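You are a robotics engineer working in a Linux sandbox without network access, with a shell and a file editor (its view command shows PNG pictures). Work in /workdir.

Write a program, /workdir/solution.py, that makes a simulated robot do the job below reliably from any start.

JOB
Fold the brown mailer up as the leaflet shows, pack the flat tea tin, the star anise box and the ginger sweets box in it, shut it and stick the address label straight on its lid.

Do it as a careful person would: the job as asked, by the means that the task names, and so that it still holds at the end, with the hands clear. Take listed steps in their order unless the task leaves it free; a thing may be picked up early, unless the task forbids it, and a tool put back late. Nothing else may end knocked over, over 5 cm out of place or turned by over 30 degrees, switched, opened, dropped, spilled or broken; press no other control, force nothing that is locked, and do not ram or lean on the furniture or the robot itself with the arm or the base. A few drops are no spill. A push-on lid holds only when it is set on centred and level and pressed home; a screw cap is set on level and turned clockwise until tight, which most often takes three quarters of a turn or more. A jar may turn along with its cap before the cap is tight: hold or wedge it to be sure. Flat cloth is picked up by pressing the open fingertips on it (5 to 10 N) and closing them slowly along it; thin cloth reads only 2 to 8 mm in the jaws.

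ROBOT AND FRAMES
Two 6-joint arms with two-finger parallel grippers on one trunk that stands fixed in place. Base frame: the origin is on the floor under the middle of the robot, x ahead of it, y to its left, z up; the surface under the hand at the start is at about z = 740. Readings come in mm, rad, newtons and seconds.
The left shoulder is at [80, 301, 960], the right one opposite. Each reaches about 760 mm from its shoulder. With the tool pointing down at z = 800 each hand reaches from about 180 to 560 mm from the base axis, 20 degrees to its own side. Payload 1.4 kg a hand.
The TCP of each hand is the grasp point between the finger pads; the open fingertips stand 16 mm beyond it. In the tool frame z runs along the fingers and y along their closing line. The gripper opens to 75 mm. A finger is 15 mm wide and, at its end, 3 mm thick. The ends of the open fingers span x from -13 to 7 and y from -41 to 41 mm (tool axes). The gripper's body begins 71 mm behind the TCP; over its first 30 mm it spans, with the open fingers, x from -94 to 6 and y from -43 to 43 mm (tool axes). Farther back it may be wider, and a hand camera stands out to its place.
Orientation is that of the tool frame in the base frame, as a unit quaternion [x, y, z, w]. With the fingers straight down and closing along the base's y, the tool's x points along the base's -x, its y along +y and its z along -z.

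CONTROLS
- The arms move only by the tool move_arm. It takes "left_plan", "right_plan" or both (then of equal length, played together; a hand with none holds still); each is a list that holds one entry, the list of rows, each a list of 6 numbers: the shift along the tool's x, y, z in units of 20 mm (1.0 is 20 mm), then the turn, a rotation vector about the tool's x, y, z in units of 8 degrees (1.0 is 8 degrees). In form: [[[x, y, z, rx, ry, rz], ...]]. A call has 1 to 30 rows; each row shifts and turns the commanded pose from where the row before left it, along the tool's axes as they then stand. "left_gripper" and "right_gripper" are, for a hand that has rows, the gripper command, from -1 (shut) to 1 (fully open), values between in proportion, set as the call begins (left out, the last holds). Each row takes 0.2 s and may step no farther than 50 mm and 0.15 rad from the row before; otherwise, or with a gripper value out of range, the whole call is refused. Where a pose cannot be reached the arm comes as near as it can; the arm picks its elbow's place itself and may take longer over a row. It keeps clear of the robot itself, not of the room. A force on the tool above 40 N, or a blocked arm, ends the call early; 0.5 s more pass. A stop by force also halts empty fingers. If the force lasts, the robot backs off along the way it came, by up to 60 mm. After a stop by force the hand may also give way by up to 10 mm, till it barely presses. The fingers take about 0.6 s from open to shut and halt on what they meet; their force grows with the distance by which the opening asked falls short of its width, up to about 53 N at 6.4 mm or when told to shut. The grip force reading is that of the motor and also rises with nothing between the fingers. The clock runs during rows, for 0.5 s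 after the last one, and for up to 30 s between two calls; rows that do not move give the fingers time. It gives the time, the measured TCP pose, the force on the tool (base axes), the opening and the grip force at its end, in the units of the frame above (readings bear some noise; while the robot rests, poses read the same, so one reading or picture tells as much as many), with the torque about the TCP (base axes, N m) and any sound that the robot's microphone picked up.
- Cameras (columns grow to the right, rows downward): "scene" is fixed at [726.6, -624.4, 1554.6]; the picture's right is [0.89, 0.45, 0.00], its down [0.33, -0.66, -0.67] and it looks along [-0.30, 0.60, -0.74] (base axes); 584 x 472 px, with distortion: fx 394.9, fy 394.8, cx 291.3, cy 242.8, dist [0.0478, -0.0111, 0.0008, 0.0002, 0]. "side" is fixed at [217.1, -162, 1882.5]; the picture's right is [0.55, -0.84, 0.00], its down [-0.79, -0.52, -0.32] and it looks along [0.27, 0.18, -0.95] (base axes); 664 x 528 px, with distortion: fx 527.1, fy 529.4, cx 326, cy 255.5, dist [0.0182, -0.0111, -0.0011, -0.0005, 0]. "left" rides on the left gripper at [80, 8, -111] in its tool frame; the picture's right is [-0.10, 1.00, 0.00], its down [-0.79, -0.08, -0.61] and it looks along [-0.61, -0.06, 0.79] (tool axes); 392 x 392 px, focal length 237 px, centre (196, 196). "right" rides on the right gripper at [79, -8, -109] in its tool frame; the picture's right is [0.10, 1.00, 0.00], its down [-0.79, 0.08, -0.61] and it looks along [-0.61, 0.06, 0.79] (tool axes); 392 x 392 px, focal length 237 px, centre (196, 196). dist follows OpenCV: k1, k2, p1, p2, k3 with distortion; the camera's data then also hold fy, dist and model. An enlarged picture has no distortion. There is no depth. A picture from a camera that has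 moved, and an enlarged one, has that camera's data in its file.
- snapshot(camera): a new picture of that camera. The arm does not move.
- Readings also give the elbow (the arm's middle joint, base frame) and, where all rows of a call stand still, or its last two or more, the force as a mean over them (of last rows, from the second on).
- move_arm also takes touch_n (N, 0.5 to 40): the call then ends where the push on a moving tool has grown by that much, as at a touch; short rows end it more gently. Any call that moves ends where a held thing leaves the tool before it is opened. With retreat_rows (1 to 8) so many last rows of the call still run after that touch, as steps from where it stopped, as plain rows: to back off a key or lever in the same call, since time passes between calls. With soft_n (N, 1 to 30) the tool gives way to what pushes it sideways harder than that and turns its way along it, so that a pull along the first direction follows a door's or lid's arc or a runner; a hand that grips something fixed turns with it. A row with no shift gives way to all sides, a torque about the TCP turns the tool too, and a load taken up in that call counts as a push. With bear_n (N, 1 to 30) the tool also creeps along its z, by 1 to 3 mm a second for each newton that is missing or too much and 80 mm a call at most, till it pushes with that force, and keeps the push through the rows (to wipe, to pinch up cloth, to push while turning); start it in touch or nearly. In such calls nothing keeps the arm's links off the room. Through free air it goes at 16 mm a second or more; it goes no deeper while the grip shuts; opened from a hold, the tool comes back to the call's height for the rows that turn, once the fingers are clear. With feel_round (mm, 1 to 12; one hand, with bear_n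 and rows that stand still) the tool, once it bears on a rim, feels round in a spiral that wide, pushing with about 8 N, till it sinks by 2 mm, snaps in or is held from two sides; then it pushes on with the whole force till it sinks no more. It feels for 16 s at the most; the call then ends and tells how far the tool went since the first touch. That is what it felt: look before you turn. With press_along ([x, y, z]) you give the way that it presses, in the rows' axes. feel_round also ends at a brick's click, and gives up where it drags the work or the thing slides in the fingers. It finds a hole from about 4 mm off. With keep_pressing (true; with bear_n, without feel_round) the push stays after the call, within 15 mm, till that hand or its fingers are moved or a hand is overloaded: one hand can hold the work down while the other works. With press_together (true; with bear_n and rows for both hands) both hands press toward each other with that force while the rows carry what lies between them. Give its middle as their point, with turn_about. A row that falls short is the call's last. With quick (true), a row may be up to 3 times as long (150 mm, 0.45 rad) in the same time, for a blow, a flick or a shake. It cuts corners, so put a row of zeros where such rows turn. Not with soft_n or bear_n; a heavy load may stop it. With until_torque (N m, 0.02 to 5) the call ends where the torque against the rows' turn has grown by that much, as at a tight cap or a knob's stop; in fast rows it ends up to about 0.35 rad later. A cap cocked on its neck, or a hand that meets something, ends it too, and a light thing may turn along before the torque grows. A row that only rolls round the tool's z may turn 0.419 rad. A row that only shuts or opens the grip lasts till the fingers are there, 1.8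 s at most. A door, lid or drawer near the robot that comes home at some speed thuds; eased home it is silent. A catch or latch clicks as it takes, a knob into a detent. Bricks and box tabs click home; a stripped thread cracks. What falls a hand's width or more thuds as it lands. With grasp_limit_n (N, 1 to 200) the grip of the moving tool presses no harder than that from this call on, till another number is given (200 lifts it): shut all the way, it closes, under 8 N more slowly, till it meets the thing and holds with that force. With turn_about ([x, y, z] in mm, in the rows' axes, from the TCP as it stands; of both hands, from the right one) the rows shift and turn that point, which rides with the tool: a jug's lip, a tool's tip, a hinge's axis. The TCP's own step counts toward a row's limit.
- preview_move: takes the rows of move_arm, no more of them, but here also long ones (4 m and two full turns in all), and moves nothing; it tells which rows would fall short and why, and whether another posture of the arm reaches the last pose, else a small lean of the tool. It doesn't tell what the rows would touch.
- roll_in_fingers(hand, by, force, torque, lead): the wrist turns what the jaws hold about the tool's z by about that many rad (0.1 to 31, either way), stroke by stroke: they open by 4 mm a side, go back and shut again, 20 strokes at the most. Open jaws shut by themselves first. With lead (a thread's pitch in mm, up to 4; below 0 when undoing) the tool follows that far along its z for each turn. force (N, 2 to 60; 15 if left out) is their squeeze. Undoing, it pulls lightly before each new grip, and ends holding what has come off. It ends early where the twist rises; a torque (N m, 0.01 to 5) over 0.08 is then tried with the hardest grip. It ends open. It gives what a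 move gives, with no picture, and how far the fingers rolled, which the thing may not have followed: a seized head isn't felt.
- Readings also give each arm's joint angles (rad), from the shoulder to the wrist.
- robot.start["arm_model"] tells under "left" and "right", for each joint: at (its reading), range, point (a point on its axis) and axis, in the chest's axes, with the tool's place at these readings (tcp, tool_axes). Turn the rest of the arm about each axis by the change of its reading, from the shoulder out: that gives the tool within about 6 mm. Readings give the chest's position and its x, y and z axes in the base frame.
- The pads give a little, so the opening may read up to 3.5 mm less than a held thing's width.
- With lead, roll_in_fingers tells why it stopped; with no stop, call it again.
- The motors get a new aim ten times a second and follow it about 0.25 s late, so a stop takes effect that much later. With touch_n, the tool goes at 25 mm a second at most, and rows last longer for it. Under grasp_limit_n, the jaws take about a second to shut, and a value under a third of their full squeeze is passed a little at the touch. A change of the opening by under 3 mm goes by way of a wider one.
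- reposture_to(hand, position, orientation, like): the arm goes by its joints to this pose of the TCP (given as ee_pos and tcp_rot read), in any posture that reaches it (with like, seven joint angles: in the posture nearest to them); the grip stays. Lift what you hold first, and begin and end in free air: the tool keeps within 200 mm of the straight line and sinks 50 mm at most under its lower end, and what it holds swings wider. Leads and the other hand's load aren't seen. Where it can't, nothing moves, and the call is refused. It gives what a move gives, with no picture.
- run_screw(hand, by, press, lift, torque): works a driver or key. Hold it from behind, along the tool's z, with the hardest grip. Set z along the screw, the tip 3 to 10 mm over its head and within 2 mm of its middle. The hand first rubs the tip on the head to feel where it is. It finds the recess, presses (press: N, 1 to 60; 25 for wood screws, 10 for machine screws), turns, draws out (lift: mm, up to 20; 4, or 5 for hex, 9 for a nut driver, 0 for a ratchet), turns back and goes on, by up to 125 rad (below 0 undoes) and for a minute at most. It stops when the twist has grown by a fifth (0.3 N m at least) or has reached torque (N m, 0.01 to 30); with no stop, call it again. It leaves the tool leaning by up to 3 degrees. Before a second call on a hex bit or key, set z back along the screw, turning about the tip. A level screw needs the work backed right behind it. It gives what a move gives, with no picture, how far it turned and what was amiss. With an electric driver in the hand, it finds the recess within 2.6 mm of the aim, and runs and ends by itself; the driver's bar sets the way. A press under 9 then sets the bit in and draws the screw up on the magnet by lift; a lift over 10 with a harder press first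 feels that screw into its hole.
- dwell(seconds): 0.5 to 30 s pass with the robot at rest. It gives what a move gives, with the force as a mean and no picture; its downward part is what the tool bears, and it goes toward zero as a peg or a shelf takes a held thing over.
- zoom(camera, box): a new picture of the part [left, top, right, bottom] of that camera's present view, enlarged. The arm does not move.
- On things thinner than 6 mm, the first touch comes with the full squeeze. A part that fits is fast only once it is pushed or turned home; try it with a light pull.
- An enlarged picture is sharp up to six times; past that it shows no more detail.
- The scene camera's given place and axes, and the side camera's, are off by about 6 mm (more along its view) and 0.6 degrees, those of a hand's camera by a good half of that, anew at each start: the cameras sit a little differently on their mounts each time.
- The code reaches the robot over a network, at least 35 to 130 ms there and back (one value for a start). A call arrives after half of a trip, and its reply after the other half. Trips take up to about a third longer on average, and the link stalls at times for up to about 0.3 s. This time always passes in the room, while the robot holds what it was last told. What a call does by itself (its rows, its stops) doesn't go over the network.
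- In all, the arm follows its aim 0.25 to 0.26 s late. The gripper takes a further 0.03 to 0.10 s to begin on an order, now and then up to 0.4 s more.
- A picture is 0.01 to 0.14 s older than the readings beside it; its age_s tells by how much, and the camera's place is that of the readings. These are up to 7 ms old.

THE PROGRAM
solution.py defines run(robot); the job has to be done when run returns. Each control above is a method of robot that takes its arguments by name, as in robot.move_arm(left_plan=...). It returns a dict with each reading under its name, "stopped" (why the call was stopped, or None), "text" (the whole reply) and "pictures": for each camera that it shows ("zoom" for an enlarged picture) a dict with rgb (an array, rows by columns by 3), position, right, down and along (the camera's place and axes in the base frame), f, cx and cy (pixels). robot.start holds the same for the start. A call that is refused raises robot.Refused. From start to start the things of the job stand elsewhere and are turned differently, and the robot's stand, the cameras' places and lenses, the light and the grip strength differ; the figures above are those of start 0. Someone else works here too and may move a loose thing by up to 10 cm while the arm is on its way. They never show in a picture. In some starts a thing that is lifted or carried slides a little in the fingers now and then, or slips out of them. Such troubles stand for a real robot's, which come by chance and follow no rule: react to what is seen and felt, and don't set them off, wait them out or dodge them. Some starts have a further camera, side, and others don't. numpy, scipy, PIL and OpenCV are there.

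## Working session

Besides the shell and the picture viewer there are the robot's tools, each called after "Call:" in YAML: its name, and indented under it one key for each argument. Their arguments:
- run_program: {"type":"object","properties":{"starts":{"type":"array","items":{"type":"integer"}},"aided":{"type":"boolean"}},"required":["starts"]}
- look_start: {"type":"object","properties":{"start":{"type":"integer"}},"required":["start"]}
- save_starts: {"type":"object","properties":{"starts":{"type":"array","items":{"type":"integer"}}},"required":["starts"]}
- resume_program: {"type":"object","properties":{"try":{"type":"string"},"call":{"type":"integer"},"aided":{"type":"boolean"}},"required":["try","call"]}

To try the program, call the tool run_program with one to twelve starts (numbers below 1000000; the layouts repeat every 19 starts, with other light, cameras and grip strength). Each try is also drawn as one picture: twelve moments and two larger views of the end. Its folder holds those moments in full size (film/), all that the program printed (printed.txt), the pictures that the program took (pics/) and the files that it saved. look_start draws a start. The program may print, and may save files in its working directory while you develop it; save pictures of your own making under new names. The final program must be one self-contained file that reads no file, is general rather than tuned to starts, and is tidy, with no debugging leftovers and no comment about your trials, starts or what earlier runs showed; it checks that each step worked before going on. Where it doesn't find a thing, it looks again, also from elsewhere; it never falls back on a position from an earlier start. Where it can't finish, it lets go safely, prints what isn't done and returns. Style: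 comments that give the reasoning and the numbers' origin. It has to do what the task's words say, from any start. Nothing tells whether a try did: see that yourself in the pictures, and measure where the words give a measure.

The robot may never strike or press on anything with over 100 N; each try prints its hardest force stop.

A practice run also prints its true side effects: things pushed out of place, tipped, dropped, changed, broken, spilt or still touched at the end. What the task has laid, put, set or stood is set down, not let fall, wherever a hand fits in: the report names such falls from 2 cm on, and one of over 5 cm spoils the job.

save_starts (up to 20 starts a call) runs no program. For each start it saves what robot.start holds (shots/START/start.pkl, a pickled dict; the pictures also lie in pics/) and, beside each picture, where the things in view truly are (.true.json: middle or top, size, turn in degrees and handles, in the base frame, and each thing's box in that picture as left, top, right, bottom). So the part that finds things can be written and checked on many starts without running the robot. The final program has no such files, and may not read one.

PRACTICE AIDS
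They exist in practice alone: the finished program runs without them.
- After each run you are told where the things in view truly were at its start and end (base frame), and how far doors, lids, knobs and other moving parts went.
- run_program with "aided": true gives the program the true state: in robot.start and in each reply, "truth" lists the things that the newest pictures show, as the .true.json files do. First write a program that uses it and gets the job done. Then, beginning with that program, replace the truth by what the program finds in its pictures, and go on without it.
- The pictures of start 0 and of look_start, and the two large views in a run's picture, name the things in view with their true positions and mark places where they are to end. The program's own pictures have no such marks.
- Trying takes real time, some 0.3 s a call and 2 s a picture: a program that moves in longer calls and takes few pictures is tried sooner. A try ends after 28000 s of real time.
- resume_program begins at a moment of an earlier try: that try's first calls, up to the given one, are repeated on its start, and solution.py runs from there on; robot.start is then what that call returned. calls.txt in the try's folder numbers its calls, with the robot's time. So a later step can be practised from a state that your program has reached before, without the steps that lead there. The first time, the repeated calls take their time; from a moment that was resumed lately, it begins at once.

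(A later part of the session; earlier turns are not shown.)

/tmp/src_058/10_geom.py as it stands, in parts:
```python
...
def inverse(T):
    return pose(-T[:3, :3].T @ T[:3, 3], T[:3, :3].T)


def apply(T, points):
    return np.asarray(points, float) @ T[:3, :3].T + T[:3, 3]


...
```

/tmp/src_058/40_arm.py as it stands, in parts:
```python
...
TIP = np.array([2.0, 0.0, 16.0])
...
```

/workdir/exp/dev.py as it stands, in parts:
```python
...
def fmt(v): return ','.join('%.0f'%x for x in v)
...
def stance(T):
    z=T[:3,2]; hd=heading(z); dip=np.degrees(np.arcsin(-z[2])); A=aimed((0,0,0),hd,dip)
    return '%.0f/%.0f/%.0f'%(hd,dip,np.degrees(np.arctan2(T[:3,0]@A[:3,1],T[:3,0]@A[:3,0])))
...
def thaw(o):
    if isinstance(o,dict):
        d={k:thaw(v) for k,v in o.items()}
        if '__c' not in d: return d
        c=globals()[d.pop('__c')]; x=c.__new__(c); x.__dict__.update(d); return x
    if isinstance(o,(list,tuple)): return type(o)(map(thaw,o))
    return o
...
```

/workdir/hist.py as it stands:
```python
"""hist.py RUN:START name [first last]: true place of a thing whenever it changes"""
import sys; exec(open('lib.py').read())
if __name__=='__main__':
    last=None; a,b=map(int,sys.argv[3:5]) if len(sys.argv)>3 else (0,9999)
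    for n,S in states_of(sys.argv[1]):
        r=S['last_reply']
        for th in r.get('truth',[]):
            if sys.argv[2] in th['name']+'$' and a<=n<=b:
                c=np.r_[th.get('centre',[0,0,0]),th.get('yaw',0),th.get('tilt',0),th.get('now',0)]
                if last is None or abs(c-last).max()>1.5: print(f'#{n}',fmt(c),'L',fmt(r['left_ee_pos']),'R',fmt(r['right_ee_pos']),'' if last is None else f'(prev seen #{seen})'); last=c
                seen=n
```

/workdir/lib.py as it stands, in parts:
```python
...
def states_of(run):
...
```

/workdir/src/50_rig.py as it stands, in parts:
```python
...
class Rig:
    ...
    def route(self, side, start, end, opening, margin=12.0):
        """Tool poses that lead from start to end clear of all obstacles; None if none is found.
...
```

View /tmp/v.png

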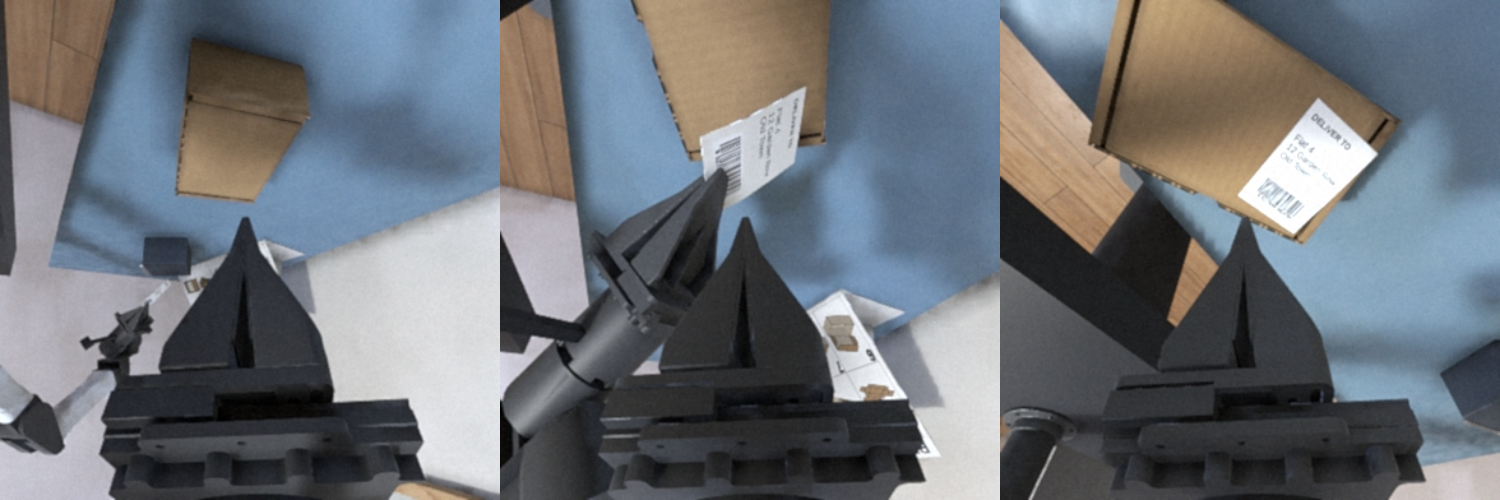

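```bash
cd /workdir && cat > /tmp/q.py <<'E'
exec(open('/workdir/lib.py').read())
S={n:s for n,s in states_of('60:82') if n in(579,583)}
K=type('K',(Aided,Job),{}); r=K.__new__(K); r.__dict__.update(thaw(S[579])); RIG=r
r2=thaw(S[583])
arm=r.arms['right']; end=r2['arms']['right'].goal; r.place=r2['place']
way=r.route('right',arm.goal,end,0.3,40)
B=inverse(r.place)
for T in way: print(fmt(apply(B@T,TIP)),stance(T),'end',fmt(apply(B@T,TIP+75*Z)))
E
python3 /tmp/q.py; python3 jumps.py 60; cat jumps.py
```

```text
495,-87,155 62/38/-70 end 454,-44,109
479,-75,149 64/40/-69 end 439,-34,100
463,-63,143 65/42/-69 end 423,-25,92
447,-52,137 65/44/-68 end 407,-15,85
430,-42,132 66/46/-68 end 391,-6,78
412,-32,127 66/48/-68 end 375,2,71
394,-22,122 66/49/-68 end 358,11,65
376,-14,118 65/50/-69 end 341,19,60
358,-6,114 65/52/-69 end 324,27,55
339,2,111 64/53/-70 end 307,34,51
320,9,108 62/53/-71 end 289,41,48
300,15,106 61/54/-72 end 270,48,46
280,20,105 59/54/-74 end 252,54,44
260,24,104 57/54/-75 end 232,59,43
240,28,104 55/54/-76 end 213,63,44
219,30,104 54/53/-77 end 193,67,45
198,32,106 52/52/-78 end 173,70,47
177,32,108 51/51/-79 end 152,72,50
157,31,111 50/50/-79 end 132,73,54
136,29,114 49/48/-79 end 111,72,58
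115,26,119 48/46/-78 end 90,71,64
95,21,124 48/45/-77 end 69,68,71
76,15,129 48/43/-76 end 49,64,79
56,8,136 48/40/-75 end 28,58,87
38,-0,143 48/38/-73 end 9,51,97
20,-10,151 49/36/-71 end -10,43,107
060_start76 #510 slide flat -2,-12,1; #524 slide star 9,-7,-2; #538 slide ging 5,-10,-1
060_start78 
060_start79 
060_start82 #439 slide flat -2,8,2; #446-448 star anis 5,12,0; #448-450 star anis 26,77,0; #464 slide star -2,9,1; #579-583 flat tea  -9,32,0; #579-583 star anis -18,28,0; #579-583 ginger sw -13,30,0; #593-594 flat tea  -1,8,0; #593-594 star anis -2,8,0; #594-595 flat tea  -5,9,0; #594-595 star anis -6,9,0; #594-595 ginger sw -6,9,0
060_start83 #102 slide ging 2,-10,0; #412 slide flat -4,17,3; #426 slide star -4,12,2; #440 slide ging -5,18,3
060_start84 #116-118 star anis -52,10,0
060_start86 #409 slide flat 9,-9,-1; #423 slide star 3,-6,-3; #437 slide ging 7,-7,-2; #478-479 flat tea  -7,5,1; #478-479 star anis -9,4,0; #478-479 ginger sw -8,5,0
060_start87 #428 slide flat -5,6,-1
060_start90 #114 slide star -2,-7,-2; #418 slide flat 2,14,2; #432 slide star 2,8,2; #560-561 flat tea  -3,11,0; #560-561 star anis -5,10,0; #560-561 ginger sw -5,10,0
060_start94 
060_start95 #499 slide flat -2,-12,-0; #513 slide star 9,-8,-2; #527 slide ging 5,-8,-1
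060_start96 #85-86 flat tea  61,54,0; #87-88 flat tea  36,86,0; #87-88 star anis 19,19,0; #98 slide flat -7,-4,3; #111 slide star 2,-6,-5; #435 slide flat -3,12,1; #449 slide star -4,15,2; #463 slide ging -4,13,2
"""jumps.py RUN : things that moved while no hand was near; slides in the fingers"""
import sys; exec(open('lib.py').read())
for d in sorted(glob.glob('runs/%03d_start*'%int(sys.argv[1]))):
    last={}; out=[]; rel={}
    for k,S in states_of(sys.argv[1]+':'+d.split('start')[1]):
        r=S['last_reply']
        for th in r.get('truth',[]):
            n=th['name']
            if n.startswith('brown mailer '): continue
            c=np.array(th['centre'],float); near=min(np.linalg.norm(c-r[h+'_ee_pos']) for h in SIDES)<(230 if 'brown' in n else 60)
            if n in last and np.linalg.norm(c-last[n][0])>8 and not near and not last[n][1]: out.append(f'#{last[n][2]}-{k} {n[:9]} {fmt(c-last[n][0])}')
            last[n]=c,near,k
            if n in GOODS and near and abs(r['left_opening']-GOODS[n][0]+1)<3:
                p=Rotation.from_quat(r['left_tcp_rot']).inv().apply(c-r['left_ee_pos'])
                if n in rel and np.linalg.norm(p-rel[n])>7: out.append(f'#{k} slide {n[:4]} {fmt(p-rel[n])}')
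                rel[n]=p
            else: rel.pop(n,None)
    print(d[5:],'; '.join(out)[:400])
```

```bash
cd /workdir && grep -n -A30 '== shut' runs/060_start84/log.txt | cut -c1-200; echo; grep -n -A48 '== turn_ears_in' runs/060_start94/log.txt | cut -c1-200
```

```text
151:#538 == shut t=1284: box 393,102,741 y-72 flap=90
152-    found feeder err -0,1,0 sh 94
153-#546 label: |r tip 454,-101,162 err 1,-1,1 F -0,-0,-3
154-#549 look fetch_: 389,103,-72 sh 66 lid=105/90
155-    label at [ 45.7 -27.2 -28.6] [14.9]
156-    label at [ 41.8 -27.3 -30.4] [13.9]
157-    found feeder err 1,1,0 sh 92
158-#558 resync: |r tip 454,-88,90 err 4,-1,9 F 0,1,3 op 31.8
159-#564 label: |r tip 489,-86,160 err -1,1,-1 F -0,1,-1
160-#567 look fetch_: 389,103,-72 sh 68 lid=105/90
161-    label at [ 43.7 -30.7 -27.8] [11.8]
162-    label at [ 40.1 -29.9 -30.2] [13.3]
163-    found feeder err 2,1,0 sh 94
164-#576 resync: |r tip 456,-90,89 err 6,-2,9 F 0,-0,5 op 31.8
165-#582 label: |r tip 490,-85,160 err 0,1,-1 F -0,-0,-2
166-#585 look fetch_: 389,103,-72 sh 67 lid=105/90
167-    label at [ 44.3 -30.2 -27.8] [12.2]
168-    label at [ 44.4 -23.9 -29.6] [14.7]
169-    found feeder err 1,1,0 sh 93
170-#594 resync: |r tip 454,-89,89 err 5,-1,9 F 1,-0,7 op 31.8
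171-#600 label: |r tip 489,-88,163 err -0,-1,1 F -1,7,-1
172-#603 look fetch_: 389,103,-72 sh 65 lid=105/90
173-    label at [ 40.1 -37.5 -28.6] [8.3]
174-    label at [ 44.  -24.  -30.4] [14.5]
175-    found feeder err 1,1,0 sh 95
176-TROUBLE stick_label the label is not in the fingers ['fetch_label']
177-#612 == end t=1422: box 393,102,741 y-72 back=91 flap=90 front=89 LBear=90 LFear=90 Lliner=98 Lrim=81 Lwall=90 Lwing=89 lid=90 RBear=90 RFear=90 Rliner=99 Rrim=81 Rwall=90 Rwing=93

59:#391 == turn_ears_in t=957: box 408,108,741 y-80
60-#394 swept: LBear=88 Lliner=6 Lrim=7 Lwall=86 |l tip -90,-9,132 err -1,2,1 F -3,4,-4
61-#399 look crease: 408,107,-80 sh 76 Lwall=40
62-#403 pinch: box 408,107,741 y-80 Lliner=1 Lrim=1 Lwing=12 |l tip -108,88,131 err -0,1,2 F -1,1,2 op 2.1
63-#404 swept: box 408,107,742 y-81 back=89 LBear=83 Lwing=-20 |l tip -106,70,135 err 0,6,2 F -0,-0,2 op 2.1
64-#412 look bend_p: 408,106,-81 sh 74 back=82 lid=-0 Lwall=36 Lwing=-2
65-#415 swept: box 408,107,744 y-80 tilt2 back=91 front=92 Lwing=-2 lid=8 Rwall=10 |l tip -61,33,196 err 1,4,0 F 0,-1,-0
66-#420 look crease: 407,106,-80 sh 75 back=82
67-#423 swept: box 408,107,744 y-80 tilt3 back=91 front=92 lid=8 |l tip -62,33,195 err 0,4,-0 F -1,-0,-1
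68-#428 look crease: 407,106,-80 sh 75 back=82
69-#431 roll: box 408,107,742 y-80 LBear=90 LFear=90 Lliner=11 Lrim=13 Lwall=90 |l tip -99,-5,98 err -3,4,-2 F -1,4,-0 op 59.8
70-#432 roll: LBear=91 Lliner=14 Lrim=36 |l tip -83,-5,88 err -0,5,2 F -2,-1,1 op 59.8
71-#433 roll: LBear=93 Lrim=54 |l tip -76,-6,77 err 3,5,4 F -1,-2,2 op 59.8
72-#434 roll: Lliner=23 Lrim=66 |l tip -74,-5,65 err 6,7,5 F -0,0,2 op 59.8
73-#435 roll: Lliner=39 Lrim=72 Lwall=89 |l tip -79,-5,55 err 7,7,4 F -2,-2,2 op 59.8
74-#436 roll: LBear=89 Lliner=59 |l tip -86,-5,50 err 6,7,2 F 3,4,1 op 59.8
75-#437 roll: box 407,107,741 y-80 back=80 Lliner=58 Lrim=70 |l tip -74,-7,49 err 1,3,1 F 2,5,0 op 45.1
76-#438 roll: LBear=93 Lliner=77 Lrim=68 Lwall=90 |l tip -80,-6,42 err 0,4,2 F 2,4,2 op 31.8
77-#439 roll: LBear=92 Lliner=94 Lrim=65 |l tip -84,-6,34 err 1,4,3 F 0,0,5 op 24.1
78-#440 roll: box 408,107,741 y-80 LBear=90 Lliner=105 Lrim=64 |l tip -86,-7,28 err 1,3,3 F 0,0,6 op 18.5
79-  #441 stopped in row 2 (left hand): the held thing left the tool; the commanded pose is now the measured one
80-#442 roll: back=82 Lliner=111 |l tip -89,-6,22 err 0,-0,-0 F 0,-1,1 op 14.0
81-#443 roll: Lliner=116 |l tip -91,-6,17 err 1,4,3 F -2,-6,11 op 8.8
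82-#446 squeezed: box 408,111,745 y-80 tilt2 front=91 Lliner=118 Lrim=62 |l tip -93,-7,28 err -2,-1,-2 F -0,1,0 op 8.8
83-#447 wiped: box 407,110,741 y-80 front=90 |l tip -93,-8,21 err 3,7,6 F -2,-3,22 op 8.8
84-#450 squeezed: box 409,110,744 y-80 tilt2 front=91 Lliner=119 Lrim=60 |l tip -92,-8,28 err -2,-2,-2 F 1,1,-1 op 8.8
85-#451 wiped: box 408,108,741 y-81 Lliner=118 Lrim=62 |l tip -92,-9,20 err 5,11,8 F -1,-2,21 op 8.8
86-#454 squeezed: box 410,110,744 y-81 tilt2 Lliner=120 Lrim=60 |l tip -93,-9,28 err -2,-3,-2 F 1,0,-0 op 8.8
87-#455 wiped: box 409,108,741 y-81 Lliner=118 Lrim=62 |l tip -93,-10,19 err 6,14,8 F -0,-2,24 op 9.1
88-#458 squeezed: box 411,109,743 y-81 tilt1 front=90 Lliner=120 Lrim=59 |l tip -93,-8,29 err -2,-2,-1 F 1,4,-3 op 8.4
89-#459 wiped: box 410,109,742 y-81 Lliner=119 Lrim=61 |l tip -94,-13,20 err 4,11,9 F -3,-3,32 op 8.4
90-#462 squeezed: box 411,110,744 y-80 tilt1 Lliner=120 Lrim=60 |l tip -93,-10,28 err -2,-4,-2 F -1,-2,0 op 8.4
91-#463 wiped: box 410,108,742 y-81 |l tip -94,-14,19 err 5,10,9 F -0,-2,27 op 8.4
92-#466 squeezed: box 412,109,743 y-81 tilt1 |l tip -92,-8,28 err -2,-2,-2 F 0,-1,0 op 8.4
93-#467 wiped: box 411,108,742 y-81 |l tip -93,-12,20 err 6,12,10 F -1,-4,30 op 8.4
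94-#473 look roll_l: 411,108,-81 sh 72 Lwall=44 Lrim=66 Lliner=44/72
95-#477 pinch: box 411,109,742 y-81 back=81 Lrim=38 Lwall=52 |l tip -108,80,130 err 0,1,-1 F -1,-5,0 op 2.1
96-#478 swept: back=90 LBear=86 Lwing=-21 |l tip -106,67,131 err 0,4,-1 F -1,-7,-1 op 2.1
97-#486 look bend_p: 411,107,-81 sh 70 back=83 lid=-0 Lliner=44/72 Lwing=-2
98-#489 swept: box 411,109,744 y-80 tilt3 back=91 front=92 Lwing=-2 lid=8 |l tip -61,32,195 err 1,3,-1 F -1,-2,0
99-#494 look crease: 411,108,-80 sh 73 back=83 Lliner=44/72
100-#497 roll: box 411,109,741 y-80 back=92 LBear=130 Lliner=90 Lrim=25 Lwall=80 lid=-1 |l tip -78,12,58 err 15,17,13 F -5,-6,24 op 60.2
101-#498 roll: Lliner=105 Lrim=9 Lwall=82 |l tip -73,11,60 err 3,24,15 F -8,-3,22 op 58.4
102-  #499 stopped in row 3 (left hand): the force on the tool passed its limit at 44 N
103-#500 roll: box 413,108,741 y-80 back=84 LBear=88 Lliner=87 Lrim=34 Lwall=80 |l tip -77,15,59 err -0,-1,-0 F 1,1,2 op 58.4
104-#501 roll: box 413,109,742 y-80 LBear=89 Lliner=111 Lrim=52 Lwall=89 Rwall=9 |l tip -83,-13,29 err 3,0,-1 F 2,1,2 op 23.8
105-#502 roll: Lliner=115 Lrim=54 |l tip -86,-15,22 err 2,-2,-1 F 1,-1,3 op 18.2
106-#503 roll: Lliner=118 Lrim=56 |l tip -89,-16,15 err 2,-3,-1 F -1,-3,2 op 16.8
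107-#504 roll: LFear=90 Lliner=120 Lrim=60 Lwall=90 |l tip -91,-16,13 err 2,-3,1 F 1,-5,16 op 8.8
```

```bash
cd /workdir && python3 hist.py 60:84 'address label'; sed -n 1,58p runs/060_start94/log.txt | cut -c1-190; cat src/70_fold.py
```

```text
#1 445,-363,815,-108,0,0 L 313,540,956 R 294,-64,1000 
#543 450,-363,822,-108,11,0 L 300,264,993 R 410,-346,851 (prev seen #542)
#544 452,-364,826,-108,10,0 L 300,264,993 R 407,-344,850 (prev seen #543)
#545 460,-400,816,-162,2,0 L 300,264,993 R 404,-345,849 (prev seen #544)
#560 460,-400,815,-162,0,0 L 296,262,993 R 450,-366,844 (prev seen #559)
tag 232349-3635
    blank [46.   7.2]
offset -1,0 0.0
    found star a err 0,-1,0 sh 72,92,72,13
    found ginger err 0,-1,1 sh 73,66,4,65
    found flat t err 1,0,-0 sh 3,55,84,0
    found feeder err 0,0,-0 sh 95,56,83,78
    found leafle at 785,-170,-90 sh 34,25,16,10
#86 look get_be: 495,230,164 sh 92
centred 1,-1 offset -1,-1
#87 == get_bearings t=199: box 496,230,741 y164
    found ginger err 1,1,1 sh 86
#92 gripped: |l tip 3,-200,28 err -1,1,-1 F 1,1,-3 op 47.2
    found ginger err 1,0,0 sh 87
#113 look drag: 454,290,-172 sh 85
#130 look drag: 434,276,-150 sh 86
#147 look drag: 396,211,-112 sh 8 ERR 36,10,26
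#147 look drag: 417,243,-138 sh 87
#164 look drag: 408,204,-109 sh 10 ERR 15,5,20
#164 look drag: 414,219,-129 sh 89
#181 look drag: 392,208,-114 sh 87
#198 look drag: 415,125,-89 sh 90
#215 look drag: 420,181,-87 sh 89
#232 look drag: 422,127,-82 sh 91
#247 look drag: 424,113,-81 sh 90
#248 == lay_out t=499: box 424,114,742 y-81
#258 look lift_w: 424,113,-81 sh 87 Lwing=10
#265 swept: box 404,110,787 y-82 tilt50 back=9 front=49 Lwing=26 lid=5 |l tip -117,75,218 err -1,3,-3 F -2,6,-1
#272 look start_: 424,113,-82 sh 81 tilt14 front=14
    l fold the flap cost max 3.6 at 0, mean 2.5
    l fold the flap cost max 2.9 at 1, mean 0.8
#279 swept: box 425,110,741 y-84 back=106 front=20 Lwing=14 lid=8 |l tip -63,-2,186 err -1,3,-0 F -2,5,-0
#284 look crease: 424,109,-84 sh 86 back=45
#290 swept: front=105 |l tip -69,-44,63 err -5,-8,-5 F -1,-5,-3
#295 look crease: 424,110,-84 sh 83 front=51
#301 swept: box 429,111,741 y-85 back=44 front=141 LFear=-5 RFear=-7 |l tip 2,-11,36 err -3,6,12 F -0,-8,15
#307 look crease: 428,112,-85 sh 81 front=87
#314 swept: box 423,112,741 y-83 back=140 LBear=-7 lid=6 RBear=-7 |l tip -64,10,36 err 8,10,18 F -1,4,8
#320 look crease: 415,114,-81 sh 81 back=81
#321 == raise_walls t=750: box 416,113,742 y-81 LBear=-12
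    l hold the front wall cost max 1.6 at 0, mean 1.6
#326 pinch: back=80 front=90 LBear=-1 |l tip -31,-59,38 err -1,0,2 F -0,-1,-1 op 2.1
#329 look grip_f: 416,112,-81 sh 83 front=90
#332 swept: box 412,112,742 y-82 back=95 RBear=29 |r tip 119,39,38 err 5,9,-1 F 3,3,-2
#337 look crease: 413,112,-81 sh 80 RBear=12
#340 swept: box 413,113,742 y-81 back=75 RBear=141 |r tip 60,40,39 err 2,-1,2 F 3,-4,2
#346 look crease: 413,112,-81 sh 80 back=74 RBear=84
#349 swept: box 418,116,742 y-80 RFear=151 |r tip 61,-32,31 err 2,3,3 F 0,3,0
#355 look crease: 418,114,-80 sh 81 RFear=90
#359 look carry: 410,104,-81 sh 81 Rwall=13
    r hold the front wall cost max 2.1 at 3, mean 2.0
#365 pinch: box 410,105,742 y-81 back=73 Rwall=12 |r tip 30,-59,40 err -0,0,4 F 0,-0,0 op 2.4
#368 look grip_f: 410,105,-81 sh 80 front=93
#371 swept: box 410,101,742 y-82 back=78 front=91 LBear=137 |l tip -61,41,38 err -2,-1,1 F -1,-4,2
#377 look crease: 410,102,-82 sh 80 back=77 LBear=81
#380 swept: box 415,102,742 y-82 front=90 LFear=151 |l tip -60,-31,30 err -1,3,1 F -1,2,-4
#386 look crease: 414,103,-82 sh 79 LFear=91
#390 look carry: 408,107,-81 sh 79 Lwall=12


# ---------------------------------------------------------------- folding the tray

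LOCKED_SIDE = {"front ear": 90.0, "back ear": 90.0, "wall": 90.0, "rim": 83.0, "liner": 97.0}


class Folder(Packer):
    def ensure(self, name, least, step, *arguments):
        """Repeat a step till this crease is seen to stand at the least angle that will do."""
        for _ in range(4):
            if self.angles[name] < least:
                step(*arguments)
        if self.angles[name] < least:
            raise Trouble(f"the {name} would not stay folded")

    def tipped(self, panel, angles):
        """The state in which a panel next to the floor stays flat on the table and all the rest rises."""
        angles = {**self.angles, **angles}
        return self.place @ inverse(folded(angles)[panel]), angles

    def lift_wing(self, side):
        s, wing = SIGN[side], side + " wing"
        for overtravel in (10, 12, 8, 14, 10, 12):
            self.hold(OTHER[side], "lid", [(-s * x, 195) for x in (0, 25, 50)], force=16)
            self.pry_wing(side, s, overtravel)
            self.look({wing: 12})
            if self.angles[wing] > 7.5:
                choices = [(skew, dip, flip) for skew in range(-36, 37, 6) for dip in (31, 35, 39) for flip in (1, -1)]
                ways = [[self.place @ hand((s * x, 197, z), toward(90 + s * 90 + skew, -dip), flip * toward(skew + 90))
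                         for x, z in ((160, 15), (152, 2.2), (132, 2.2))] for skew, dip, flip in choices]
                way = self.best(side, ways, 0, "get under the wing", [wing, "table"], [(c[0] / 30) ** 2 + c[1] / 5 for c in choices])
                self.travel(side, way[0], opening=0)
                self.go(side, *way[1:], step=7)
                return
        raise Trouble("no edge of the blank came off the table")

    def start_front(self, side):
        s, wing = SIGN[side], side + " wing"
        self.lift_wing(side)
        sag = {wing: self.angles[wing] + 5, "lid": 3, "back": 6}
        states = [self.bent()] + [self.tipped("front", {**sag, "front": a}) for a in range(0, 56, 5)]
        states[1:1] = [self.bent(**{name: (a + self.angles.get(name, 0)) / 2 for name, a in sag.items()})]
        self.hold(OTHER[side], "front", [(s * 30, -80)], states)
        self.sweep(side, [(s * x, 197) for x in (134, 128, 122, 116)], states, (1.5, 1.8), back_to=4, start=self.arms[side].goal)
        self.look({"front": 15}, lying="front")

    def start_back(self, side):
        """Held down by its bent front, the blank stands up like a seesaw, and a finger gets under its far end."""
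        s = SIGN[side]
        if self.angles["front"] >= 10:
            self.place, self.angles = self.tipped("front", {})
            self.hold(OTHER[side], "front", [(s * 30, -80)])
            self.look({"front": 15}, lying="front")
        self.ensure("front", 10, self.start_front, side)
        flat = self.place @ folded(self.angles)["front"]
        self.approach(side, self.stroke(side, 3 * [(s * 62, 256)], [(flat, {**self.angles, "back": a}) for a in (12, 20, 30)])[0])
        self.let_go(OTHER[side])
        self.place = flat
        self.angles.update(front=self.angles["front"] + 6, back=0.0, lid=0.0)
        self.push_back(side, 105, start=self.arms[side].goal)

    def push_back(self, side, end, start=None):
        s, rest = SIGN[side], self.angles["back"]
        states = [self.bent(back=max(rest, 12))] + [self.bent(back=a, lid=8) for a in np.linspace(rest + 12, end, 10)]
        panel, spot = ("floor", (-s * 40, -10)) if end < 120 else (OTHER[side] + " wall", (-s * 135, -25))
        if end > 100:
            self.hold(OTHER[side], panel, [spot], states, force=18, lean=45)
        spots = [(s * 62, np.interp(angles["back"], (106, 135), (256, 116))) for _, angles in states]
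        self.crease(side, "back", spots, states, (1.5, 2.4 if end < 120 else 11), start=start)

    def push_front(self, side, end):
        s = SIGN[side]
        states = [self.bent(front=a) for a in np.linspace(self.angles["front"], end, 8)]
        if end < 120:
            self.hold(OTHER[side], "floor", [(-s * 25, -10)], states, force=20, lean=45)
            self.crease(side, "front", [(s * 68, y) for y in (-123, -120, -118)], states, (6, 8))
        else:
            self.hold(OTHER[side], OTHER[side] + " wall", [(-s * 102, 25)], states, force=20, lean=45)
            self.crease(side, "front", [(-s * 5, -112)], states, (2, 12))

    def crease(self, side, name, spots, states, push, start=None):
        end = states[-1][1][name]
        self.farthest[name] = max(self.farthest.get(name, 0), end if end > 120 else end - 14)
        rest = min(springs_back_to(self.farthest[name]), end)
        back_to = sum(angles[name] < rest - 6 for _, angles in states[1:])
        self.sweep(side, spots, states, push, back_to, wait=CREEP * (end > 120), start=start)
        self.look({name: rest})

    def push_ear(self, side, wall, end):
        s, t, ear = SIGN[side], 1 if wall == "back" else -1, f"{side} {wall} ear"
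        # The path rises as if the wall leant outward: an ear that is pressed down jams on the floor.
        leans = self.angles[wall], min(self.angles[wall], 71 if wall == "back" else 85)
        # An ear that a hand has brushed may stand farther out than is seen.
        first = self.angles[ear] - 8
        states = [self.bent(**{ear: a, wall: np.interp(a, (0, 35), leans)}) for a in (first, *np.linspace(first + 12, end, 11))]
        self.crease(side, ear, [(s * 134, t * 83)], states, (2.5, 3.3))

    def grip_front(self, side, later=()):
        """Pinch the front wall upright, with room for the mailer's later states too."""
        choices = [(x, a, s) for x in (30, 45) for a in range(-40, 56, 5) for s in (1, -1)]
        # In the packed box the fingertips stay above the goods.
        height = 44 if self.locked else 36
        grasps = [pose((SIGN[side] * x, -59.1, height)) @ turn(Y, SIGN[side] * a) @ hand((0, 0, 0), -Z, s * X) for x, a, s in choices]
        self.park(OTHER[side])
        for _ in range(3):
            self.let_go(side)
            states = [(place, {**angles, "front": 90}) for place, angles in (self.bent(), *later)]
            T = self.best(side, [[place @ G for place, _ in states] for G in grasps], 4, "hold the front wall", ["front"],
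                          [((a - 45) / 14) ** 2 for _, a, _ in choices], states)[0]
            outward = pose(-35 * np.cos(np.radians(self.angles["front"])) * self.place[:3, 1])
            self.travel(side, pose(55 * Z) @ outward @ T, opening=44)
            self.holding[side] = 22, [50 * Z - 20 * T[:3, 2]]
            if self.go(side, outward @ T, T, step=12) and self.pinch(side):
                return self.look({"front": 90})
            self.let_go(side)
            self.look({"front": 85})
        raise Trouble("the front wall could not be pinched")

    def pinch(self, side):
        """Shut the fingers, and tell whether one thickness of card is between them; it reads about 2 mm."""
        self.set_opening(side, 0, grasp_limit_n=200)
        note("pinch", side)
        return 0.8 < self.arms[side].opening < 6

    def bend_pinched(self, side, panel, grips, far, rest, push):
        """Pinch a panel in the best of these grips, take the creases to the angles far, and ease them back to where they rest."""
        def between(a, b, n):
            return [self.bent(**{name: a[name] + t * (b[name] - a[name]) for name in far}) for t in np.linspace(0, 1, n)]

        states = [self.bent(), *between(self.angles, far, 8), *between(far, rest, 3), self.bent(**rest)]
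        frames = [place @ folded(angles)[panel] for place, angles in states]
        ways = [[F @ grip @ pose(-42 * Z * (k in (0, len(frames) - 1))) for k, F in enumerate(frames)] for grip in grips]
        way = self.best(side, ways, 10, "bend the " + panel, [panel], states=states)
        self.travel(side, way[0], opening=40)
        if self.go(side, way[1], step=12) and self.pinch(side):
            self.go(side, *(pressing(side, T, push * self.place[:3, 1]) for T in way[2:9]), step=8, swing=5)
            note("swept", side)
            self.call("dwell", seconds=CREEP)
            self.go(side, *way[10:12], step=10)
        self.set_opening(side, 30)
        self.go(side, self.arms[side].goal @ pose(-42 * Z))
        self.look(rest)

    def square_back(self, side):
        """Stand the back upright by one wing of its lid, and take the bend out of that wing."""
        s, wing = SIGN[side], side + " wing"
        grips = [hand((s * 108, 190, CARD / 2), toward(-90 - s * lean), flip * X) for lean in range(15, 66, 10) for flip in (1, -1)]
        self.bend_pinched(side, wing, grips, {"back": 92, "lid": -2, wing: -22}, {"back": 87, "lid": 1, wing: -2}, -1)

    def fold_ears(self, side):
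        """Turn one side's ears in. Then tilt the box onto that side, which bends its wall up off the table."""
        s = SIGN[side]
        tilts = [WORK_PLACE @ pose(-1.2 * s * a * X) @ turn(Y, s * a, (s * 93.3, 0, 0)) for a in (0, 20, 40, 20, 0)]
        self.grip_front(OTHER[side], [(place, self.angles) for place in tilts])
        if self.angles[OTHER[side] + " back ear"] < 45:
            # While no ear props the back wall, a fresh crease pushes it over; a short stroke loosens the crease.
            self.ensure(side + " back ear", 5, self.push_ear, side, "back", 58)
        for wall in ("back", "front"):
            self.ensure(f"{side} {wall} ear", 68, self.push_ear, side, wall, 138)
        self.ensure(side + " wall", 8, self.carry, OTHER[side], tilts, {side + " wall": 13})

    def raise_side(self, side):
        s, wall, rim, liner = SIGN[side], side + " wall", side + " rim", side + " liner"
        states = [self.bent(**{wall: a}) for a in np.linspace(self.angles[wall], 92, 7)]
        self.crease(side, wall, [(s * 222, -10)], states, (1.5, 2.2))

    def roll(self, side, opening, leans):
        """Stand a side wall up and turn its liner inward with one of the open fingers. Returns the poses of the stages.

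        leans gives, for each turn of the liner against the wall, how far the hand leans outward.
        """
        s, wall, rim, liner = SIGN[side], side + " wall", side + " rim", side + " liner"
        rest, curl = self.angles[wall], self.angles.get(rim, 0) + self.angles.get(liner, 0)
        lean = np.interp(curl, list(leans), list(leans.values()))
        stages = [(w, curl, max(lean + (90 - w) / 4, 90 - w - curl)) for w in (rest - 5, (rest + 90) / 2, 90)]
        stages += [(90, a, out) for a, out in leans.items() if a > curl + 5]
        states = [self.bent(**{wall: w, rim: 0.6 * a, liner: 0.4 * a}) for w, a, _ in stages]
        frames = [folded(angles)[liner] for _, angles in states]
        # While the wall is low, the liner's edge rests on the finger's tapering back and the tip stands off.
        tips = [pose(apply(F, (s * 211, 0.3 * (90 - w), -0.45 * max(105 - w - a - out, 0)))) @ turn(Y, s * out)
                for F, (w, a, out) in zip(frames, stages)]
        choices = [(y, lean, flip) for y in (-16, -6, 4) for lean in (18, 25, 32, 39) for flip in (1, -1)]
        ways = [[self.place @ T @ pose((s * opening / 2, y, 0)) @ turn(X, lean) @ hand((0, 0, 0), -Z, flip * Y) for T in tips]
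                for y, lean, flip in choices]
        way = self.best(side, ways, opening, "roll the liner over", (wall, rim, liner), [abs(c[0]) / 30 for c in choices], states)
        self.travel(side, way[0] @ pose(-20 * Z), opening=opening)
        self.go(side, *way[:3], step=8, swing=4)
        for T, F in zip(way[3:], frames[3:]):
            self.go(side, pressing(side, T, 6 * (self.place @ F)[:3, 2]), step=8, swing=4)
            note("roll", side)
        return way

    def roll_liner(self, side):
        s = SIGN[side]
        upright = self.roll(side, 60, {20: 42, 50: 33, 70: 28, 90: 22, 108: 12, 122: 0})[-1][:3, :3]

        def astride(opening, z):
            return pose(apply(self.place, (s * (95 - opening / 2), -6, z)) - upright @ TIP, upright)

        self.heard = ""
        for opening, z in ((43, 50), (34, 42), (25, 34), (19, 27), (14, 21), (0, 16)):
            self.go(side, pressing(side, astride(max(opening, 9), z), -5 * Z), opening=opening, step=4, grasp_limit_n=15)
            note("roll", side)
        # The liner's edge now stands on the floor. Each squeeze lifts it and brings it nearer, till a wipe sets the tabs in.
        for squeeze in (12, 17, 21, 25, 28, 30):
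            if self.heard.count("click") < 2:
                self.go(side, astride(16, 18), opening=16)
                self.go(side, astride(12, 30))
                self.go(side, astride(9, 30), opening=0, grasp_limit_n=squeeze)
                note("squeezed", side)
                self.go(side, pressing(side, astride(9, 20), -min(squeeze, 22) * Z), step=3)
                note("wiped", side)
        locked = self.heard.count("click") >= 2
        self.go(side, astride(9, 20), opening=24 if locked else 60, grasp_limit_n=200)
        self.holding[side] = 22 * locked, [65 * Z]
        if locked:
            self.locked.update({f"{side} {name}": a for name, a in LOCKED_SIDE.items()})
            self.angles.update(self.locked)
        else:
            self.let_go(side)
            self.look({side + " wall": 70, side + " rim": 65, side + " liner": 45})

    def carry(self, side, places, expected={}):
        """Lift the box by the wall that this hand pinches, and take it through these places."""
        way = [pose(6 * Z) @ self.place, pose(6 * Z) @ places[0], *places]
        self.go(side, *(way @ inverse(self.place) @ self.arms[side].goal), step=12, swing=5)
        self.place = places[-1]
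        self.look(expected)
```

```bash
cd /workdir && cat > /tmp/rl.py <<'E'
import re,glob,sys
for d in sorted(glob.glob('/workdir/runs/0[5-9]*_start*')):
    if int(d.split('/')[-1][:3])<int(sys.argv[1]): continue
    try: L=open(d+'/log.txt').read().split('\n')
    except: continue
    A={}; out=''; seq=[]; side=None; nsq=0
    for l in L:
        for k,v in re.findall(r' (\w+)=(?:-?\d+/)?(-?\d+)',l):
            if 'look' not in l or re.search(k+r'=-?\d+/',l): A[k]=int(v)
            elif k in('back',): A[k]=int(v)
        if '== raise_walls' in l: out+=f" raise back {A.get('back')} front {A.get('front')} |"
        if '== turn_ears' in l: out+=f" ears back {A.get('back')} |"
        if ' roll:' in l:
            h='L' if '|l tip' in l else 'R'
            if h!=side: side=h; seq=[]; out+=f"  {h}: back {A.get('back')} front {A.get('front')} rim"
            seq.append(1)
            if 3<len(seq)<=6: out+=f" {A.get(h+'rim')}"
        if 'squeezed' in l: out+='.'
        if 'click' in l and 'heard' in l: out+='c'*l.count('click')
    print(d.split('/')[-1][:3],d.split('start')[1],out)
E
python3 /tmp/rl.py 56
```

```text
056 68 
057 68 
058 43  raise back 86 front 141 | ears back 78 |  L: back 86 front 91 rim 78 96 96...cc  R: back 86 front 91 rim 82 88 82...cc.
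058 47  raise back 83 front 140 | ears back 77 |  L: back 84 front 92 rim 80 83 82.....cc  R: back 84 front 91 rim 81 85 84...cc
058 57  raise back 86 front 141 | ears back 80 |  L: back 87 front 90 rim 81 94 96...cc  R: back 87 front 90 rim 85 96 98...cc
058 58  raise back 85 front 141 | ears back 77 |  L: back 85 front 90 rim 76 92 92....cc.  R: back 85 front 91 rim 83 86 84...cc
058 61  raise back 85 front 141 | ears back 79 |  L: back 86 front 95 rim 79 95 97...cc  R: back 86 front 95 rim 82 84 79....cc.
058 64  raise back 86 front 141 | ears back 76 |  L: back 87 front 91 rim 79 96 97...cc  R: back 87 front 90 rim 81 88 88...cc
058 67  raise back 83 front 140 | ears back 73 |  L: back 83 front 92 rim 72 78 86..cc  R: back 84 front 92 rim 83 86 84...cc
058 68  raise back 85 front 141 | ears back 77 |  L: back 87 front 90 rim 80 98 98..cc.  R: back 87 front 90 rim 85 83 76..cc.
058 70  raise back 83 front 141 | ears back 77 |  L: back 85 front 90 rim 78 89 90..cc.  R: back 85 front 91 rim 83 88 87..cc.
058 72  raise back 86 front 140 | ears back 78 |  L: back 87 front 91 rim 79 92 94...cc  R: back 85 front 91 rim 82 87 79...cc
058 73  raise back 86 front 141 | ears back 77 |  L: back 86 front 95 rim 78 98 98...cc  R: back 86 front 91 rim 81 88 80...cc
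058 74  raise back 85 front 140 | ears back 78 |  L: back 86 front 90 rim 79 93 94...cc  R: back 86 front 91 rim 84 90 87..cc.
059 76 
059 78  raise back 84 front 141 | ears back 77 |  L: back 84 front 89 rim 78 88 92...cc.  R: back 86 front 91 rim 84 90 90....cc.
059 79  raise back 85 front 141 | ears back 81 |  L: back 86 front 90 rim 80 90 93...cc  R: back 85 front 90 rim 81 85 79....cc.
059 82  raise back 84 front 141 | ears back 79 |  L: back 86 front 92 rim 78 91 95...cc  R: back 86 front 91 rim 80 98 98...cc.
059 83  raise back 86 front 141 | ears back 79 |  L: back 87 front 89 rim 82 98 98...cc  R: back 86 front 90 rim 84 87 91.....cc
059 84  raise back 85 front 141 | ears back 78 |  L: back 87 front 91 rim 80 92 92...cc  R: back 86 front 91 rim 85 89 92..cc.
059 86  raise back 85 front 141 | ears back 77 |  L: back 87 front 90 rim 78 90 85...cc  R: back 86 front 90 rim 79 87 89..cc
059 87  raise back 86 front 140 | ears back 76 |  L: back 86 front 91 rim 80 90 95...cc  R: back 86 front 91 rim 87 93 98...cc.
059 88  raise back 84 front 141 | ears back 73 |  L: back 84 front 89 rim 76 87 87..cc.  R: back 85 front 91 rim 84 84 86...cc.
059 90  raise back 84 front 140 | ears back 75 |  L: back 85 front 90 rim 80 86 86..cc.  R: back 85 front 90 rim 84 84 81...cc
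059 93  raise back 85 front 141 | ears back 79 |  L: back 85 front 90 rim 79 91 91...cc  R: back 86 front 90 rim 84 87 82....cc
059 94  raise back 84 front 141 | ears back 77 |  L: back 85 front 91 rim 78 86 84...cc  R: back 85 front 91 rim 80 87 81....cc.
060 76  raise back 86 front 141 | ears back 76 |  L: back 86 front 90 rim 78 89 88....cc  R: back 86 front 91 rim 84 95 95..cc.
060 78  raise back 86 front 141 | ears back 78 |  L: back 87 front 90 rim 82 85 87...cc.  R: back 85 front 90 rim 84 87 78..cc.
060 79  raise back 85 front 141 | ears back 79 |  L: back 87 front 89 rim 81 98 99..cc  R: back 87 front 91 rim 83 88 91...cc
060 82  raise back 84 front 141 | ears back 77 |  L: back 85 front 95 rim 78 94 94...cc  R: back 86 front 89 rim 81 87 85...cc.
060 83  raise back 86 front 140 | ears back 77 |  L: back 86 front 95 rim 82 90 95...cc  R: back 86 front 91 rim 80 87 80....cc.
060 84  raise back 84 front 140 | ears back 79 |  L: back 85 front 89 rim 77 93 94....cc.  R: back 85 front 90 rim 82 92 92...cc
060 86  raise back 87 front 140 | ears back 79 |  L: back 87 front 91 rim 79 92 89...cc.  R: back 86 front 91 rim 79 87 89..cc.
060 87  raise back 84 front 140 | ears back 75 |  L: back 85 front 89 rim 80 87 91...cc  R: back 84 front 89 rim 84 83 83....cc.
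060 90  raise back 84 front 141 | ears back 77 |  L: back 84 front 90 rim 79 90 90...cc  R: back 85 front 90 rim 83 89 94....cc.
060 94  raise back 81 front 141 | ears back 77 |  L: back 82 front 92 rim 66 72 72..................
060 95  raise back 84 front 142 | ears back 76 |  L: back 84 front 92 rim 73 80 88...cc  R: back 85 front 90 rim 85 92 92..cc.
060 96  raise back 86 front 141 | ears back 79 |  L: back 86 front 90 rim 78 91 86....cc.  R: back 86 front 90 rim 81 88 90.....cc
```

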